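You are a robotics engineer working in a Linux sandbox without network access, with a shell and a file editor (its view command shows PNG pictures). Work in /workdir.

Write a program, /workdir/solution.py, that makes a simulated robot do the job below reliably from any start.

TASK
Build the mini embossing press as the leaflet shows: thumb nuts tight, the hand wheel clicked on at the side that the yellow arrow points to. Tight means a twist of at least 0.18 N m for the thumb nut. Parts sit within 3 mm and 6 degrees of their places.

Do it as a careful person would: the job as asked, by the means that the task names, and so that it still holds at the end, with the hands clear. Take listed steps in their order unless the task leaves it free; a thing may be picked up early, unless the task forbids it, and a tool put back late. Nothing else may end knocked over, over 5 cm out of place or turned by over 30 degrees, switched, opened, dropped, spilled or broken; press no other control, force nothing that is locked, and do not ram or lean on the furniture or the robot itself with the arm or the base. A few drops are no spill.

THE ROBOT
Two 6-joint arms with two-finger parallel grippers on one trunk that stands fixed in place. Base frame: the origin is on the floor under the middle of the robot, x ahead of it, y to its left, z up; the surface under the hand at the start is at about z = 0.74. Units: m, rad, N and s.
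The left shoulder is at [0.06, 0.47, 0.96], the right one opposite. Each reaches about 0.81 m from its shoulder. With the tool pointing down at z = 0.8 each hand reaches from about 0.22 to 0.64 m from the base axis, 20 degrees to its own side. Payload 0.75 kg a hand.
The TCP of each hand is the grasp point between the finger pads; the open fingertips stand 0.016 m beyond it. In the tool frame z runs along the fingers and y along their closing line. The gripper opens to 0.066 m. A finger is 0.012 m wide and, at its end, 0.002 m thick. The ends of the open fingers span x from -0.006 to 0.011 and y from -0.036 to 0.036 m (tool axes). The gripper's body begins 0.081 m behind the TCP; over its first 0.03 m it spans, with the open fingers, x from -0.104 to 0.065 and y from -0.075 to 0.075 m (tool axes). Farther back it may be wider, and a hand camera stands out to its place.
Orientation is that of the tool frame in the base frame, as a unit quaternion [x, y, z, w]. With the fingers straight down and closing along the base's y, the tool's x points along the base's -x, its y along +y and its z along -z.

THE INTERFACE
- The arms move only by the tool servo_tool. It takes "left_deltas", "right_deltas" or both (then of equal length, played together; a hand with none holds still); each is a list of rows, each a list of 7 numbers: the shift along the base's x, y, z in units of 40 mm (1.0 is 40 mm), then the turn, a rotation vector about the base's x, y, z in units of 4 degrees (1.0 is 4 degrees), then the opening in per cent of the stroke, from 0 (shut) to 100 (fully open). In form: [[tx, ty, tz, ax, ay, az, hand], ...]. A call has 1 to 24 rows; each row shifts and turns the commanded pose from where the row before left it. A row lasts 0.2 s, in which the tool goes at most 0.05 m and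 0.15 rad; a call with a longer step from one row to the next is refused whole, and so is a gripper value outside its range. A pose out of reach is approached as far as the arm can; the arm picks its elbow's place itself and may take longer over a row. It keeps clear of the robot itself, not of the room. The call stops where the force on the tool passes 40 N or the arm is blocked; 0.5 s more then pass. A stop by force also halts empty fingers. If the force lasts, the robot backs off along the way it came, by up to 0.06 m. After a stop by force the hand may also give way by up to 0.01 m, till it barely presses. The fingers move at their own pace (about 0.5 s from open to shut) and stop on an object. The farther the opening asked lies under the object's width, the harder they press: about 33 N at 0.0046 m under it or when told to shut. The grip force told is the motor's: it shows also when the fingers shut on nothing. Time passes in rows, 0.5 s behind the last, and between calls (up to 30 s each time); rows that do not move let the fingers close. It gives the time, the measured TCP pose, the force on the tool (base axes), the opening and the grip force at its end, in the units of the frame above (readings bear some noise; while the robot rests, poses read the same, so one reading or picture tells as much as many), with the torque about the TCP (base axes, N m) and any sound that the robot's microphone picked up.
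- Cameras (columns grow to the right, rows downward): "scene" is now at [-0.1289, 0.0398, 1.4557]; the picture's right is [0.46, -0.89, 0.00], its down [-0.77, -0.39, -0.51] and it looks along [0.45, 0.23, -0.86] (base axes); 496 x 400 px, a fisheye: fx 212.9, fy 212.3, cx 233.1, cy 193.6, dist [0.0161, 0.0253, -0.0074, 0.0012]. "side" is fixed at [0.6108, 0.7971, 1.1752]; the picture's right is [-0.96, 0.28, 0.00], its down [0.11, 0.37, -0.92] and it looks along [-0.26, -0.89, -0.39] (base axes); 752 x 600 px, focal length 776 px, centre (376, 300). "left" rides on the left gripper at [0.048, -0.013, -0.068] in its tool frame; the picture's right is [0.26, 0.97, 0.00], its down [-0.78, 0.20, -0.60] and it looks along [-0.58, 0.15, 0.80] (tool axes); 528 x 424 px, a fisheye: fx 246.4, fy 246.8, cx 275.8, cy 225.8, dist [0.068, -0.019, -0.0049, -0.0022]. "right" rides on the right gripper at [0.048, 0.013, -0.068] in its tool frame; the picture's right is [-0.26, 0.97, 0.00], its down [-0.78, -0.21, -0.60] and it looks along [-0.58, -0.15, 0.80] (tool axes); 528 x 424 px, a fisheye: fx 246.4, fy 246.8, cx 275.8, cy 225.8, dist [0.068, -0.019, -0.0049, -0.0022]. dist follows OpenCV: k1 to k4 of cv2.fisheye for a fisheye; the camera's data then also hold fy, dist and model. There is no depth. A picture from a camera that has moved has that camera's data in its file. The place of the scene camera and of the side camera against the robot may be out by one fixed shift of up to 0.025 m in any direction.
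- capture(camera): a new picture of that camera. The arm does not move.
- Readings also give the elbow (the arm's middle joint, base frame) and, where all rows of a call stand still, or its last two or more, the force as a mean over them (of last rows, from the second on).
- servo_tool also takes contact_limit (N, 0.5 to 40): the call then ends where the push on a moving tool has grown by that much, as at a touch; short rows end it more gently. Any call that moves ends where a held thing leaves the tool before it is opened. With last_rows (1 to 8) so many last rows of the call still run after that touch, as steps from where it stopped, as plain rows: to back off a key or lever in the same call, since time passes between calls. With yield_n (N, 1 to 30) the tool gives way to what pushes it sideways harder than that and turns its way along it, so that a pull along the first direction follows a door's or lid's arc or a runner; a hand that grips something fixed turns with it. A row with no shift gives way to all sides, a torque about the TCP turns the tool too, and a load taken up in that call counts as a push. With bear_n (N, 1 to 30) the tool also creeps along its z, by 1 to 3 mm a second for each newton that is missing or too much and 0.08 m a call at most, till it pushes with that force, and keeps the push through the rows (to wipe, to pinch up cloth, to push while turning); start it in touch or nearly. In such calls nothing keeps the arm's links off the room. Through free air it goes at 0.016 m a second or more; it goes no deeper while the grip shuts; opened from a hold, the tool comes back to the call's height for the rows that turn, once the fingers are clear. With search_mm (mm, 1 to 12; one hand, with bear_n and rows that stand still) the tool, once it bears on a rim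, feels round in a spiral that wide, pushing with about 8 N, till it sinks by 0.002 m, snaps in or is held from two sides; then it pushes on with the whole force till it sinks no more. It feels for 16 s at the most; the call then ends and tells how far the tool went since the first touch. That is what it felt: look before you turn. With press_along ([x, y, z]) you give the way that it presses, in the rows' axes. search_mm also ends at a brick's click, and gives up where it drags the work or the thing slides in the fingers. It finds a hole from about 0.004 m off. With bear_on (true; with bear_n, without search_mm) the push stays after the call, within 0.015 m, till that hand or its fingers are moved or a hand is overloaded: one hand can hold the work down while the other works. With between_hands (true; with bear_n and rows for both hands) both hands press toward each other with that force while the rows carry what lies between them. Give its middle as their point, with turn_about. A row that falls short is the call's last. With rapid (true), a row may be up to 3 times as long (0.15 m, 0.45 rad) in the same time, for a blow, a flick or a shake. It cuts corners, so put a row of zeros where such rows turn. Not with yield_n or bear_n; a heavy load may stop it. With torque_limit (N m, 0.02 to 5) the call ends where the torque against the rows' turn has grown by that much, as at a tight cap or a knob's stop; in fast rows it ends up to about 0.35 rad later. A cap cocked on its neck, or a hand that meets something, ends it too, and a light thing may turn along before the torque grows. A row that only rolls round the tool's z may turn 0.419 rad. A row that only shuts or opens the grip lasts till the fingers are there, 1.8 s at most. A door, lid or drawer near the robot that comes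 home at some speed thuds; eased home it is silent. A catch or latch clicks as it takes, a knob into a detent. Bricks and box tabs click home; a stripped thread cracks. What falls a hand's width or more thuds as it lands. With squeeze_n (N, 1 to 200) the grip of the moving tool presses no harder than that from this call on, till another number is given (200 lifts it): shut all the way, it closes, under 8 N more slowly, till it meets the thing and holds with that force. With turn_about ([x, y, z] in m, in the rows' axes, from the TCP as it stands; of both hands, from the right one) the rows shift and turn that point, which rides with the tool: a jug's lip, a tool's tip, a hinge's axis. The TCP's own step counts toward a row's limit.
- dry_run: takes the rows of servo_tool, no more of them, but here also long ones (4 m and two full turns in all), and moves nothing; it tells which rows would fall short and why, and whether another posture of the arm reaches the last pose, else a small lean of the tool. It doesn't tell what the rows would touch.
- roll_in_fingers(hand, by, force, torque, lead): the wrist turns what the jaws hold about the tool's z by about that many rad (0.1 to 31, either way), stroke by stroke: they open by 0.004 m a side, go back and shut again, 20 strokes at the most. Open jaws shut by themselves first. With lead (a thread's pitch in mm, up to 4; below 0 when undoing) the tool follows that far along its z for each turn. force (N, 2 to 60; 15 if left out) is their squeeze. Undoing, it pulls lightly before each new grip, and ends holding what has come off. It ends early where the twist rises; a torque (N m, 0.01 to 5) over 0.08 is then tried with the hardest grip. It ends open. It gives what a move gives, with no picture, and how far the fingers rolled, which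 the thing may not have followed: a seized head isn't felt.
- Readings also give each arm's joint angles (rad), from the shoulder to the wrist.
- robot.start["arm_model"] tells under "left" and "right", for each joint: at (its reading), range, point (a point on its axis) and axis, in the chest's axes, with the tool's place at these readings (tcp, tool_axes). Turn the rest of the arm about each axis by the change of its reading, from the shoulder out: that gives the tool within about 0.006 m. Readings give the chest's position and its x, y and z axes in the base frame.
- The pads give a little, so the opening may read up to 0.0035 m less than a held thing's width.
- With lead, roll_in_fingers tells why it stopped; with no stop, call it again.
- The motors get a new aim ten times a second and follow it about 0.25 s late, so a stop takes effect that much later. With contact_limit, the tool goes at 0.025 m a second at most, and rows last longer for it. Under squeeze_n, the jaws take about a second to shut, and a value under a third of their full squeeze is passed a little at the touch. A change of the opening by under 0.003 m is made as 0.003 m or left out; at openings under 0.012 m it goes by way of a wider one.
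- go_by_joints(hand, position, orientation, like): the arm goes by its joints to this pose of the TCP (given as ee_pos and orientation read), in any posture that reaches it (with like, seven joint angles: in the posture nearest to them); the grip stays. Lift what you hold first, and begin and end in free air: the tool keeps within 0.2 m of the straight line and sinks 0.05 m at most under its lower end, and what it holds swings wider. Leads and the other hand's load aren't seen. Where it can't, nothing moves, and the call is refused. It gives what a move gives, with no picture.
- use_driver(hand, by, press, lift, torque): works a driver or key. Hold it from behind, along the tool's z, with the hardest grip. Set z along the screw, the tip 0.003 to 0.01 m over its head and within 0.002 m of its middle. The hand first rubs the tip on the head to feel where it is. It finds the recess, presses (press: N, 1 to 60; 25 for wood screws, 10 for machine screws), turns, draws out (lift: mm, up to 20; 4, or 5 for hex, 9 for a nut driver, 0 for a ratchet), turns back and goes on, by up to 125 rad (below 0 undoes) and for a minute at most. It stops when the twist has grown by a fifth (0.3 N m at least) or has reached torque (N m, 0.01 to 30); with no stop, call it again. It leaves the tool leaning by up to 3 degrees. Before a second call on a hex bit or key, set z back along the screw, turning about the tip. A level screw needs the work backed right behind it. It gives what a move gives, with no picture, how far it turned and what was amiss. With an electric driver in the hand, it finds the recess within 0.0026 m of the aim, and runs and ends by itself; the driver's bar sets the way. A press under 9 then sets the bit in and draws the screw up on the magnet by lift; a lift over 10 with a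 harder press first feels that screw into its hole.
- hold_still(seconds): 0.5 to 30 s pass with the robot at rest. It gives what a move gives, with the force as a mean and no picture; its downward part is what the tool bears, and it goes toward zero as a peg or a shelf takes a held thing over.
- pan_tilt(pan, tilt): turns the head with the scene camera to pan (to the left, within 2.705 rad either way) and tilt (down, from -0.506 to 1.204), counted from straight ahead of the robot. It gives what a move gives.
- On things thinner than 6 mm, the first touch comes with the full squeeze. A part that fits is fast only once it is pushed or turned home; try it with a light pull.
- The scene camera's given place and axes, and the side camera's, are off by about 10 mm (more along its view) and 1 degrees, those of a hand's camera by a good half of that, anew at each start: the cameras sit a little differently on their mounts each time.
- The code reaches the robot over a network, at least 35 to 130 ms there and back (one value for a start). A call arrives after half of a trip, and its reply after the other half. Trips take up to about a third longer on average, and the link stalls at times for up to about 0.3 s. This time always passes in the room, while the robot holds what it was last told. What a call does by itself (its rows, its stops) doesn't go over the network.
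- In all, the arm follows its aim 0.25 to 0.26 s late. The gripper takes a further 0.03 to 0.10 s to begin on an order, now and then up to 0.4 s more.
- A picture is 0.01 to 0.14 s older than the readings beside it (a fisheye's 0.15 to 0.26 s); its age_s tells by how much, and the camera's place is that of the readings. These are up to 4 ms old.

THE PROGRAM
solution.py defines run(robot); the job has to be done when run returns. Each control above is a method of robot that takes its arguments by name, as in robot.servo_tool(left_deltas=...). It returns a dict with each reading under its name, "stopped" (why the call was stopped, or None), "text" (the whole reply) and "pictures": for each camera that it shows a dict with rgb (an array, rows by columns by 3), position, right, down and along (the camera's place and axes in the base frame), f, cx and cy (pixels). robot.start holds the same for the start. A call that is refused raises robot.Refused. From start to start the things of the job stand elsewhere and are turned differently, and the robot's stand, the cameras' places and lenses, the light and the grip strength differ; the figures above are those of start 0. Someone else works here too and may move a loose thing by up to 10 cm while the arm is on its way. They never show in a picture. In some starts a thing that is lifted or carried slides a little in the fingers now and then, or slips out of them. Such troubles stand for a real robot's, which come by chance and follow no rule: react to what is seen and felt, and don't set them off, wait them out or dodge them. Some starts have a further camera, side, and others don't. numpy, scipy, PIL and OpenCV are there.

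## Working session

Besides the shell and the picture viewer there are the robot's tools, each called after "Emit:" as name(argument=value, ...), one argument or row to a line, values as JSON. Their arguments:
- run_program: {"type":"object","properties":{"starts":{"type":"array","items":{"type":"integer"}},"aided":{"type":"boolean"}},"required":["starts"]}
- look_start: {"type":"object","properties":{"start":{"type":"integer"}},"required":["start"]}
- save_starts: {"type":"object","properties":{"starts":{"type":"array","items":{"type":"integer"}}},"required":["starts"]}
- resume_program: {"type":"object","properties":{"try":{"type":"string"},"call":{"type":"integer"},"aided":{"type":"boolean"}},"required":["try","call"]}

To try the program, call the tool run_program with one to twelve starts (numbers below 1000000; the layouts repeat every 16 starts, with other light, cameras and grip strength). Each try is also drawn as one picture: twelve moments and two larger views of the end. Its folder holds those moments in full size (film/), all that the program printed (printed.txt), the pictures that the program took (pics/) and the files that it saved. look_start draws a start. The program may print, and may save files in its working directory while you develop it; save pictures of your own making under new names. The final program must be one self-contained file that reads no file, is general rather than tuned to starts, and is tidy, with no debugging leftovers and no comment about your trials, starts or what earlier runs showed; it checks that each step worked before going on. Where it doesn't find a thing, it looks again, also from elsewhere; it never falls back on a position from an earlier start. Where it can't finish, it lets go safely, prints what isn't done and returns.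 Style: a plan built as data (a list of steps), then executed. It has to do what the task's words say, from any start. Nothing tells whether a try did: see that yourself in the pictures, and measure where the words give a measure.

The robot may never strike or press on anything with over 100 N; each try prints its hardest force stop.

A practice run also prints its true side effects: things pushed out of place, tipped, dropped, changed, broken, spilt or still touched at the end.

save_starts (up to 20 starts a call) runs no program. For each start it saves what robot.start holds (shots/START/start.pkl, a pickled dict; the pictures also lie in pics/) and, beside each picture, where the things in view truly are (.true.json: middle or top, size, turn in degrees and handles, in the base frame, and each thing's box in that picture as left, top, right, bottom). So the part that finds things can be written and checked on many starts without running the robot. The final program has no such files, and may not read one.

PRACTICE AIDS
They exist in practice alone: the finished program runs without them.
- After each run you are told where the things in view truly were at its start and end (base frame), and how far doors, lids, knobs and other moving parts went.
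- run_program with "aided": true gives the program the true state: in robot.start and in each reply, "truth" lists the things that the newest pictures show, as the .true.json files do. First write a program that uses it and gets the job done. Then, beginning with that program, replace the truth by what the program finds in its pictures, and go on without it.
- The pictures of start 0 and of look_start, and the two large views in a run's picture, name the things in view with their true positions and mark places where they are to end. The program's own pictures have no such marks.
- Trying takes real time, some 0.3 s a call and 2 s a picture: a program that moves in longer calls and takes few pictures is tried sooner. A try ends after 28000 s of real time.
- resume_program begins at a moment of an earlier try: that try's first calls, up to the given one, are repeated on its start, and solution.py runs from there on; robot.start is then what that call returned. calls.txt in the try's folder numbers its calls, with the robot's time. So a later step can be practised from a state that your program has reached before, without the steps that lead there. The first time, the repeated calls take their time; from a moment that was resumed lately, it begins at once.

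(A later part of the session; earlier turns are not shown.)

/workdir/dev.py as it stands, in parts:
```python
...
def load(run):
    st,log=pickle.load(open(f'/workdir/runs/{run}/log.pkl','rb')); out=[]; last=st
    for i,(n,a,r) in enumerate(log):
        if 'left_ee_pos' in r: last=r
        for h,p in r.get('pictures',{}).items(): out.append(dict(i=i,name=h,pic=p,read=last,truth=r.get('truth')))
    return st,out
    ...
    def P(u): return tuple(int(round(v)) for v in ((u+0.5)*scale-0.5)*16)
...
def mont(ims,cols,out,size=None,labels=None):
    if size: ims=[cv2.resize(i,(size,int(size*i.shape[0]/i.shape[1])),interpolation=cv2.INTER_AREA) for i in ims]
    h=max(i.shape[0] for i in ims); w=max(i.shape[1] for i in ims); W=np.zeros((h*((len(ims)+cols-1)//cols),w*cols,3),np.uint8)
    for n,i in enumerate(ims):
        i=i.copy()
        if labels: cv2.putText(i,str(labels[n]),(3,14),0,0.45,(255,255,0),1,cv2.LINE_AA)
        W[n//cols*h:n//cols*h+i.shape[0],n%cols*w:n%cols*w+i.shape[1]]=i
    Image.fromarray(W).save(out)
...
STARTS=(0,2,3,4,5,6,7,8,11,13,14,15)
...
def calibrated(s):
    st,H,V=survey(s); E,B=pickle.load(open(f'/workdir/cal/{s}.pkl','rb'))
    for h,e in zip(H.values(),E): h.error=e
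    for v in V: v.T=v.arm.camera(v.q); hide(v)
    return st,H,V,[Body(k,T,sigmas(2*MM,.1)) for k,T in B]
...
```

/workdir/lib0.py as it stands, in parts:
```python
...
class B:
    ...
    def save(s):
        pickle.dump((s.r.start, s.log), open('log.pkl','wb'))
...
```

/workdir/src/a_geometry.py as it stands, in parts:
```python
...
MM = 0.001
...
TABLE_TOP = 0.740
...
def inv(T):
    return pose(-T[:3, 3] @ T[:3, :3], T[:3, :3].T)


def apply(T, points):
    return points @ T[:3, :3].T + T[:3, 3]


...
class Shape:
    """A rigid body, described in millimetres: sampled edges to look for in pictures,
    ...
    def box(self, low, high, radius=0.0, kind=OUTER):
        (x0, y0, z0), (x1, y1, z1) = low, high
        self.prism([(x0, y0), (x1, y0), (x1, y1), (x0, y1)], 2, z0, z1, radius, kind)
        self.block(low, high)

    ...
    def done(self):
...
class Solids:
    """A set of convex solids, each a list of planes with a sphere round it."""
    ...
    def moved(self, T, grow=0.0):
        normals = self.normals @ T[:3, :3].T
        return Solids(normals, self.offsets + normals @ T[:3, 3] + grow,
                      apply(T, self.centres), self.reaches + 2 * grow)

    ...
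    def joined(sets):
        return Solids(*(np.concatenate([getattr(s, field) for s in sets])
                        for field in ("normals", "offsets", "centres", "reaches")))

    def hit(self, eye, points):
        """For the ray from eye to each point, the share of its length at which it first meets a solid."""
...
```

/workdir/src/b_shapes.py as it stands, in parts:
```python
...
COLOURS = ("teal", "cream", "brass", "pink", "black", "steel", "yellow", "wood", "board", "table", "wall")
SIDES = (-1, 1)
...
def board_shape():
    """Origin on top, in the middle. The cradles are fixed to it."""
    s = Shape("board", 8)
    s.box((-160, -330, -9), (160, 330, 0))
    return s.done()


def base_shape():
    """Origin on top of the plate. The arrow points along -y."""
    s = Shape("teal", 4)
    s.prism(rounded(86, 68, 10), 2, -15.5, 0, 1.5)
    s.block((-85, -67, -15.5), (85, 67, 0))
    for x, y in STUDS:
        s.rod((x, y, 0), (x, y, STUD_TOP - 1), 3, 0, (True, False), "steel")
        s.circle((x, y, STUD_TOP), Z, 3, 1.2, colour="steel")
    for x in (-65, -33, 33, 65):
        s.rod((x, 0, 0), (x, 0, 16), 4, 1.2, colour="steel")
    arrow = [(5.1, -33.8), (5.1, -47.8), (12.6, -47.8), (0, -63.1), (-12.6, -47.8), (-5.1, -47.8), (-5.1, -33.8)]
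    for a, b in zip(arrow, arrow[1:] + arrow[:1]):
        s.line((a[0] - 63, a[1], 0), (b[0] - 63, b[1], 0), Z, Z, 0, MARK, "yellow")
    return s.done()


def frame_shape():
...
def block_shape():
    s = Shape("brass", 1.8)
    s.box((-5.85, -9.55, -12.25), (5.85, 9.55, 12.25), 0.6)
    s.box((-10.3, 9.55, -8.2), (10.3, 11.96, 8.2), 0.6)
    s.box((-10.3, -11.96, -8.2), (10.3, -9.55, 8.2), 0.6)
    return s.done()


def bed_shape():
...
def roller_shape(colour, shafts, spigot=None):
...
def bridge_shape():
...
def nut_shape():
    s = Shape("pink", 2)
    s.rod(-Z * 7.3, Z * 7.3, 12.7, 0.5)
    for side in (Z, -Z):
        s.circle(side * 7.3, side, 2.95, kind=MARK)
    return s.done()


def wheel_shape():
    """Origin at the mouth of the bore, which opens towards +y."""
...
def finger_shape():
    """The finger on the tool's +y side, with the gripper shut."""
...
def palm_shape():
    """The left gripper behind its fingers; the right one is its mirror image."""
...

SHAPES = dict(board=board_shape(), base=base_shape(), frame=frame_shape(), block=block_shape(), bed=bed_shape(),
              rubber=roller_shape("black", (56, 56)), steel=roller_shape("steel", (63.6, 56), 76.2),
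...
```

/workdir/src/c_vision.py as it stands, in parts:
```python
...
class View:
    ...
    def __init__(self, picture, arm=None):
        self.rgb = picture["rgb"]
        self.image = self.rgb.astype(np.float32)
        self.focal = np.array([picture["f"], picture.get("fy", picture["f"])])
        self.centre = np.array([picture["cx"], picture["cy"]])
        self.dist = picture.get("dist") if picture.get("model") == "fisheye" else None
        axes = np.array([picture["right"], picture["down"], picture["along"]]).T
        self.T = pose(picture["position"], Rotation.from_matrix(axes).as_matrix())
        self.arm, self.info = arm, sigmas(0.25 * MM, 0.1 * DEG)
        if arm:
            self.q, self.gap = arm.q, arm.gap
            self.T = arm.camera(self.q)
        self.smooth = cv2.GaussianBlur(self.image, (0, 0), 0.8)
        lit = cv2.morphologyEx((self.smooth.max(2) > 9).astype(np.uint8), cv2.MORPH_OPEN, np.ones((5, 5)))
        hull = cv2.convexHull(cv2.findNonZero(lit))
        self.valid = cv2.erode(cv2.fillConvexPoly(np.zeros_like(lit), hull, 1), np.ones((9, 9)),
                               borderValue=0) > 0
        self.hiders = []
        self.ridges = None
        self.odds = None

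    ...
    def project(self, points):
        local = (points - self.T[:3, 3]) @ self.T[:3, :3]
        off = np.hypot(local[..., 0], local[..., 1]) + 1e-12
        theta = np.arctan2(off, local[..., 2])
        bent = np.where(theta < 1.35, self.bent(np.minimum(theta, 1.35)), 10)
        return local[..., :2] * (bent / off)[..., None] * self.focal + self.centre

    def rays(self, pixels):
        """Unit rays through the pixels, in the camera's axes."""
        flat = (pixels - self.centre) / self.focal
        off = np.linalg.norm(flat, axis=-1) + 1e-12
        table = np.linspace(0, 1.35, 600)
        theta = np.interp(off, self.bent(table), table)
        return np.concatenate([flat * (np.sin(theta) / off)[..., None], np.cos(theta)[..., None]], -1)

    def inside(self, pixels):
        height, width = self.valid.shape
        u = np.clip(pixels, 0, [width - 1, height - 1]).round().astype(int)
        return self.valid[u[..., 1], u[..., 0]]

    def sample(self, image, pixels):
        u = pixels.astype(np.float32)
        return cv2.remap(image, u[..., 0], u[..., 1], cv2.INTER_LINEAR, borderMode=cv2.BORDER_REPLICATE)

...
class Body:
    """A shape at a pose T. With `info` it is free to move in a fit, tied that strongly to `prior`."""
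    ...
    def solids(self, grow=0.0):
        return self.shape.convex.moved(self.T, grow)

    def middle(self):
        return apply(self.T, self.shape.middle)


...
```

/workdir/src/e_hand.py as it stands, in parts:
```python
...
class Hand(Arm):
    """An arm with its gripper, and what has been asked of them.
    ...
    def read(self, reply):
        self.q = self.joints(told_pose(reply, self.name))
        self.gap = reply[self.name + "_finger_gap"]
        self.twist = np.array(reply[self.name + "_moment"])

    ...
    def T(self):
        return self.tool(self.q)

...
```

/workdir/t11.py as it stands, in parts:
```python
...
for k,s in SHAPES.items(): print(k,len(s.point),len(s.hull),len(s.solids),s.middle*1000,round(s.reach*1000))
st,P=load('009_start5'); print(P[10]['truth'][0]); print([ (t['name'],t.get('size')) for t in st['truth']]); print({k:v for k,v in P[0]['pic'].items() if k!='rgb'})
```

View /workdir/v/a.png

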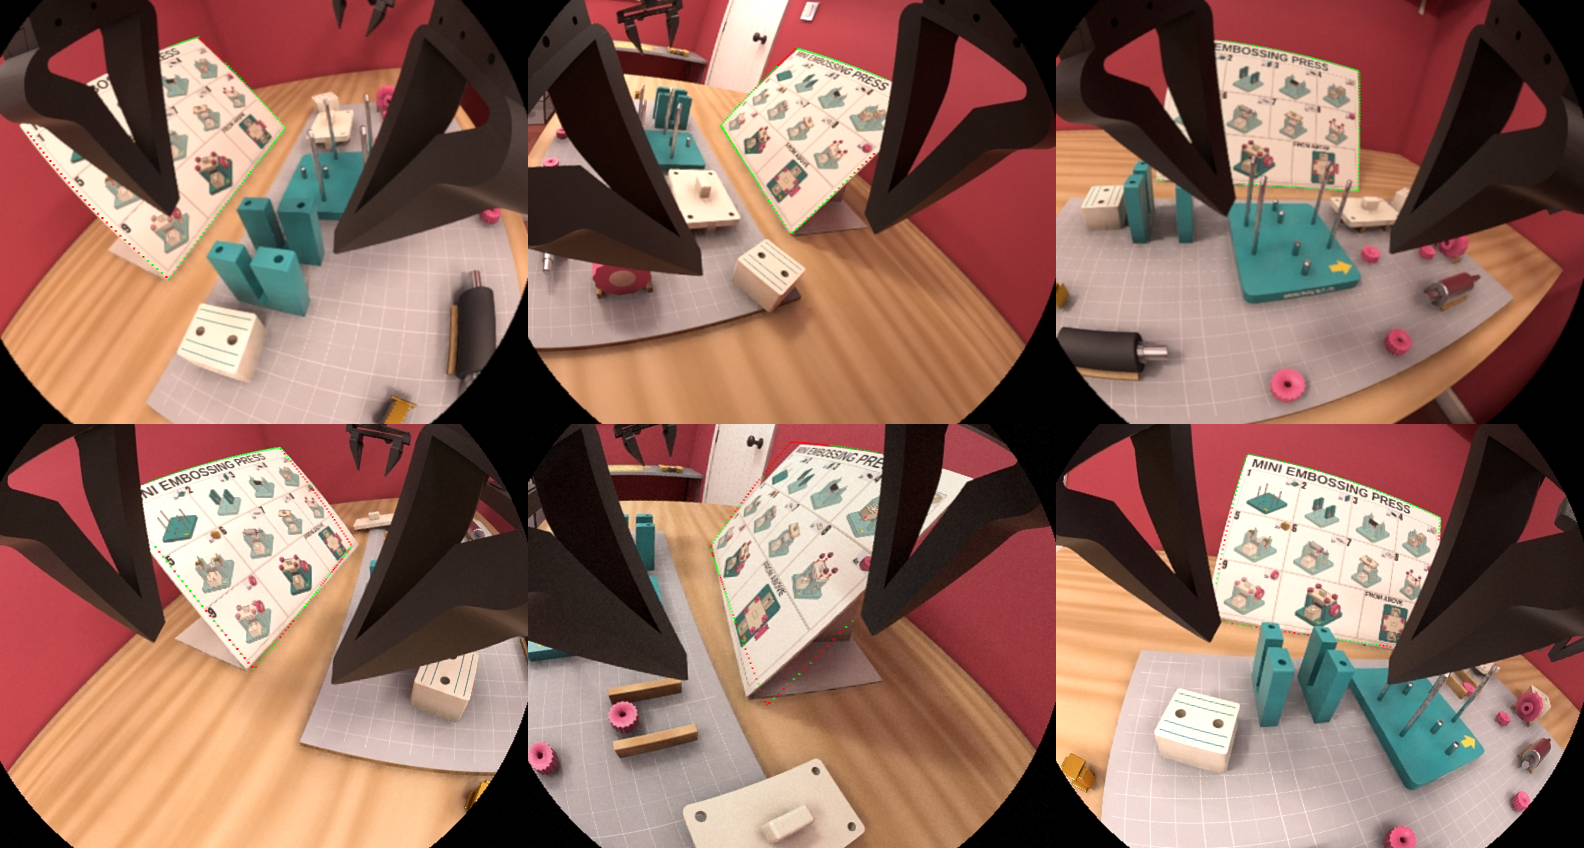

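```bash
cd /workdir; python3 - <<'E'
p='/workdir/src/b_shapes.py'; s=open(p).read()
s=s.replace('''    s.box((-160, -330, -9), (160, 330, 0))
    return s.done()
''','''    s.box((-160, -330, -9), (160, 330, 0))
    return s.done()


def cradles_shape():
    """The wooden rails on the board, in the board's frame."""
    s = Shape("wood", 4)
    for side in SIDES:
        for x, y, dx, dy, height in ((85, -160 + side * 26, 35, 4, 17), (-101 + side * 17, 195, 3, 30, 7),
                                     (-101 + side * 17, -185, 3, 30, 7), (-25 + side * 25, -273, 3, 14, 9)):
            s.box((x - dx, y - dy, 0), (x + dx, y + dy, height))
    return s.done()


def leaflet_shape():
    s = Shape("cream", 10)
    s.box((0, -210, 0), (1, 210, 297))
    return s.done()
''').replace('"""Origin on top, in the middle. The cradles are fixed to it."""','"""Origin on top, in the middle."""')
s=s[:s.index("SHAPES = dict")]+'''SHAPES = dict(board=board_shape(), cradles=cradles_shape(), leaflet=leaflet_shape(), base=base_shape(),
              frame=frame_shape(), block=block_shape(), bed=bed_shape(), rubber=roller_shape("black", (56, 56)),
              steel=roller_shape("steel", (63.6, 56), 76.2), bridge=bridge_shape(), nut=nut_shape(),
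              wheel=wheel_shape(), finger=finger_shape(), palm=palm_shape())
'''
open(p,'w').write(s)
E
cat > t17.py <<'E'
exec(open('dev.py').read())
out=[]; rng=np.random.default_rng(0)
for s in STARTS:
    st,H,V,B=calibrated(s); board=B[0]; B=B+[Body('cradles',board.T)]
    if s==3: V=V[1::2]
    pts=apply(board.T,np.c_[rng.uniform(-.15,.15,1500),rng.uniform(-.32,.32,1500),np.zeros(1500)])
    white={}
    for h in H.values():
        c=[]
        for v in V:
            if v.arm is h:
                U=v.project(pts); ok=v.inside(U)&(Solids.joined(v.hiders).hit(v.T[:3,3],pts)>1)
                c.append(v.sample(v.smooth,U[ok][None])[0])
        if c: white[h]=np.median(np.concatenate(c),0)
    print(s,*[w.round() for w in white.values()])
    for v in V:
        U=np.stack(np.meshgrid(np.arange(0,528,2),np.arange(0,424,2)),-1); sh=U.shape[:2]; U=U.reshape(-1,2)
        eye=v.T[:3,3]; far=eye+v.rays(U)@v.T[:3,:3].T*2
        D=[];L=[]
        for b in B:
            S=b.solids()
            if b.kind in('base','rubber'):
                for sl,c in ((slice(0,1),b.shape.colour),(slice(1,None),'steel')):
                    D.append(Solids(S.normals[sl],S.offsets[sl],S.centres[sl],S.reaches[sl]).hit(eye,far)); L.append(COLOURS.index(c))
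            else: D.append(S.hit(eye,far)); L.append(COLOURS.index(b.shape.colour))
        t=(TABLE_TOP-eye[2])/(far-eye)[:,2]; P=eye+(far-eye)*t[:,None]; c=board.T[:3,3]
        ok=(t>0)&(P[:,0]>c[0]-.15)&(P[:,0]<c[0]+.2)&(np.abs(P[:,1]-c[1])<.45); D.append(np.where(ok,t,np.inf)); L.append(COLOURS.index('table'))
        D.append(Solids.joined(v.hiders).moved(np.eye(4),2*MM).hit(eye,far)); L.append(99)
        D=np.array(D); lab=np.array(L)[D.argmin(0)]; lab[np.isinf(D.min(0))]=98
        rgb=v.smooth[U[:,1],U[:,0]]
        lab[(lab==98)&(rgb[:,0]>2.1*rgb[:,1])&(rgb[:,0]>60)&((far-eye)[:,2]>-.5)]=COLOURS.index('wall')
        A=Body('base',B[1].T); ar=apply(A.T,np.array([-.063,-.049,0])); t=(A.T[2,3]-eye[2])/(far-eye)[:,2]; P=eye+(far-eye)*t[:,None]
        d=np.linalg.norm(P-ar,axis=1); lab[(lab==0)&(d<.018)]=97; lab[(lab==97)&(d<.0065)]=COLOURS.index('yellow')
        l2=lab.reshape(sh).astype(np.uint8); same=(cv2.erode(l2,np.ones((3,3)))==cv2.dilate(l2,np.ones((3,3)))).ravel()&v.inside(U)
        for k in range(len(COLOURS)):
            i=np.nonzero(same&(lab==k))[0]; i=rng.permutation(i)[:150]
            out.append(np.c_[rgb[i],np.tile(white[v.arm],(len(i),1)),np.full(len(i),k),np.full(len(i),s)])
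X_=np.concatenate(out); np.save('colours.npy',X_); print(np.bincount(X_[:,6].astype(int)))
E
python3 t17.py; cat > t18.py <<'E'
exec(open('dev.py').read())
D=np.load('colours.npy'); rgb=D[:,:3]; k=D[:,6].astype(int)
f=np.log((rgb/D[:,3:6]*170+8)); F=np.c_[f[:,0]-f[:,1],f[:,2]-f[:,1],f.mean(1)-np.log(178)]
pal=[(0,200,200),(255,255,200),(255,160,0),(255,0,200),(120,120,120),(80,80,255),(255,255,0),(0,255,0),(255,255,255),(150,75,0),(255,0,0)]
ims=[]
for a,b in ((0,1),(0,2),(1,2)):
    im=np.zeros((520,520,3),np.uint8)
    for i in np.random.default_rng(0).permutation(len(F))[:70000]:
        x,y=int(260+F[i,a]*170),int((200 if b==1 else 130)-F[i,b]*170)
        if 0<=x<520 and 0<=y<520: im[y,x]=pal[k[i]]
    ims.append(im)
mont(ims,3,'v/a.png')
for j,c in enumerate(COLOURS): print(c,np.percentile(F[k==j],[5,50,95],axis=0).T.round(2).tolist())
E
python3 t18.py
```

```text
0 [185. 162. 155.] [181. 164. 166.]
2 [175. 163. 164.] [174. 160. 165.]
3 [174. 161. 158.]
4 [178. 160. 156.] [173. 156. 154.]
5 [182. 157. 150.] [170. 145. 137.]
6 [181. 163. 159.] [152. 135. 132.]
7 [160. 141. 139.] [175. 145. 140.]
8 [179. 159. 155.] [172. 157. 153.]
11 [199. 174. 175.] [186. 171. 174.]
13 [155. 137. 131.] [166. 148. 140.]
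14 [144. 133. 137.] [193. 174. 176.]
15 [209. 187. 183.] [167. 153. 153.]
[23008 25644  9405 18035 10528 15691   281  9512 27600 27554 27184]
teal [[-0.84, -0.7, -0.44], [-0.02, 0.01, 0.03], [-0.99, -0.35, -0.16]]
cream [[-0.11, 0.02, 0.11], [-0.15, -0.09, -0.02], [-0.3, 0.21, 0.4]]
brass [[0.07, 0.26, 0.45], [-1.27, -0.93, -0.41], [-1.17, -0.68, -0.05]]
pink [[0.46, 0.71, 0.85], [0.17, 0.28, 0.34], [-0.82, -0.2, 0.08]]
black [[0.01, 0.04, 0.12], [-0.03, -0.0, 0.03], [-1.46, -0.92, -0.59]]
steel [[-0.52, 0.03, 0.49], [-0.04, 0.0, 0.05], [-0.75, -0.27, 0.37]]
yellow [[-0.0, 0.04, 0.15], [-1.14, -0.81, -0.66], [-0.17, 0.03, 0.09]]
wood [[0.12, 0.19, 0.31], [-0.42, -0.33, -0.23], [-1.06, -0.35, 0.04]]
board [[-0.03, -0.0, 0.03], [-0.01, 0.0, 0.01], [-0.29, 0.08, 0.26]]
table [[0.03, 0.18, 0.25], [-0.36, -0.3, -0.23], [-0.34, -0.03, 0.22]]
wall [[0.77, 0.86, 1.09], [0.01, 0.11, 0.14], [-1.61, -0.63, -0.43]]
```

View /workdir/v/a.png

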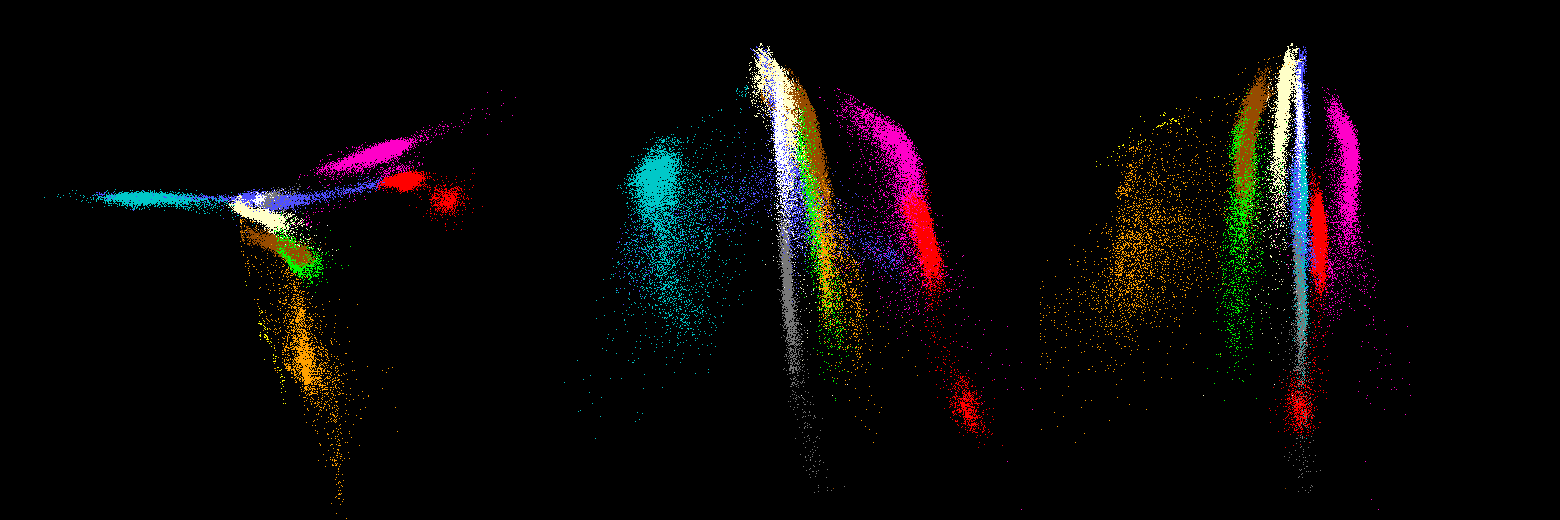

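```bash
cd /workdir; cat > t19.py <<'E'
exec(open('dev.py').read())
D=np.load('colours.npy'); rgb=D[:,:3]; k=D[:,6].astype(int); old=list(COLOURS)
k[k==old.index('table')]=old.index('wood')
names=[c for c in old if c!='table']; k=np.array([names.index(old[i]) for i in k])
rng=np.random.default_rng(0)
# add finger pixels to black
fing=np.c_[rng.uniform(12,60,6000)][:, [0,0,0]]*np.exp(rng.normal([.14,0,-.02],[.07,.0,.05],(6000,3)))
rgb=np.r_[rgb,fing]; W=np.r_[D[:,3:6],np.tile([175,158,155],(6000,1))]; k=np.r_[k,np.full(6000,names.index('black'))]
W=W*np.exp(rng.normal(0,.006,W.shape)+rng.normal(0,.06,(len(W),1)))
f=np.log((rgb/W*170+8)/178); F=np.c_[f[:,0]-f[:,1],f[:,2]-f[:,1],f.mean(1)]
# model: brightness ~ t(m,s); red = a + c*(l-m) +- s ; blue = a + c*(l-m) + d*(red residual) +- s
P=[]
for j,c in enumerate(names):
    G=F[k==j]; w=np.ones(len(G))
    for it in range(8):
        m=(G*w[:,None]).sum(0)/w.sum(); C=((G-m).T*w)@(G-m)/w.sum(); d=np.einsum('ij,jk,ik->i',G-m,np.linalg.inv(C),G-m); w=(8+3)/(8+d)
    C=C+np.diag([.012,.006,.06])**2
    if c in('yellow','wall'): C=C+np.diag([.03,.02,.12])**2
    sd=np.sqrt(np.diag(C)); R=C/np.outer(sd,sd); P.append((m.round(2),sd.round(3),np.array([R[0,1],R[0,2],R[1,2]]).round(2)))
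    print(f'    "{c}": ({tuple(P[-1][0].tolist())}, {tuple(P[-1][1].tolist())}, {tuple(P[-1][2].tolist())}),')
L=[]
for m,sd,(a,b,c) in P:
    C=np.array([[1,a,b],[a,1,c],[b,c,1]])*np.outer(sd,sd); d=np.einsum('ij,jk,ik->i',F-m,np.linalg.inv(C),F-m); L.append((1+d/8)**-5.5/np.sqrt(np.linalg.det(C)))
L=np.array(L).T; L/=L.sum(1,keepdims=True)
for j,c in enumerate(names): print(f'{c:7}',L[k==j].mean(0))
st,P_=load('009_start5'); np.set_printoptions(precision=7); print(P_[3]['pic']['position'],P_[3]['pic']['right'],P_[3]['read']['right_ee_pos'],P_[3]['read']['right_joint angles']); h=Hand(st,'left'); print(h.hand,h.upper,h.fore,h.crook,h.limits.tolist())
E
python3 t19.py
```

```text
    "teal": ((-0.7, 0.01, -0.4), (0.096, 0.015, 0.233), (-0.21, -0.18, 0.12)),
    "cream": ((0.01, -0.09, 0.17), (0.066, 0.032, 0.199), (-0.75, -0.65, 0.54)),
    "brass": ((0.26, -0.9, -0.66), (0.09, 0.22, 0.308), (-0.7, -0.74, 0.52)),
    "pink": ((0.7, 0.28, -0.23), (0.104, 0.044, 0.243), (0.74, -0.57, -0.09)),
    "black": ((0.04, -0.0, -1.05), (0.038, 0.025, 0.328), (0.1, -0.14, -0.1)),
    "steel": ((0.04, 0.0, -0.18), (0.169, 0.024, 0.329), (0.19, -0.39, -0.03)),
    "yellow": ((0.05, -0.84, 0.01), (0.059, 0.143, 0.164), (-0.77, -0.34, 0.37)),
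    "wood": ((0.18, -0.31, -0.1), (0.054, 0.041, 0.237), (-0.66, -0.61, 0.49)),
    "board": ((-0.0, 0.0, 0.07), (0.021, 0.012, 0.158), (0.2, -0.28, -0.14)),
    "wall": ((0.86, 0.11, -0.64), (0.063, 0.032, 0.238), (-0.2, -0.55, 0.24)),
teal    [0.97 0.   0.   0.   0.   0.03 0.   0.   0.   0.  ]
cream   [0.   0.93 0.   0.   0.01 0.05 0.   0.01 0.01 0.  ]
brass   [0.   0.01 0.91 0.   0.   0.   0.06 0.02 0.   0.  ]
pink    [0.   0.   0.   0.96 0.   0.01 0.   0.   0.   0.03]
black   [0.   0.   0.   0.   0.95 0.05 0.   0.   0.   0.  ]
steel   [0.07 0.04 0.   0.   0.08 0.51 0.   0.   0.27 0.02]
yellow  [0.   0.   0.01 0.   0.   0.   0.99 0.   0.   0.  ]
wood    [0.   0.01 0.03 0.   0.   0.   0.   0.96 0.   0.  ]
board   [0.   0.01 0.   0.   0.03 0.1  0.   0.   0.87 0.  ]
wall    [0. 0. 0. 0. 0. 0. 0. 0. 0. 1.]
[ 0.3847 -0.217   0.9834] [ 0.9626  0.2708 -0.0116] [0.3974, -0.2645, 0.9154] [0.546, 0.223, 0.0, 1.773, 0.002, 1.157, 1.585]
0.1997225575642371 0.30581396305597297 0.30000053333285925 0.1960463631742393 [[-3.05433, 3.05433], [-1.81514, 1.22173], [0.03491, 3.10669], [-3.05433, 3.05433], [-1.8326, 2.19911], [-3.05433, 3.05433]]
```

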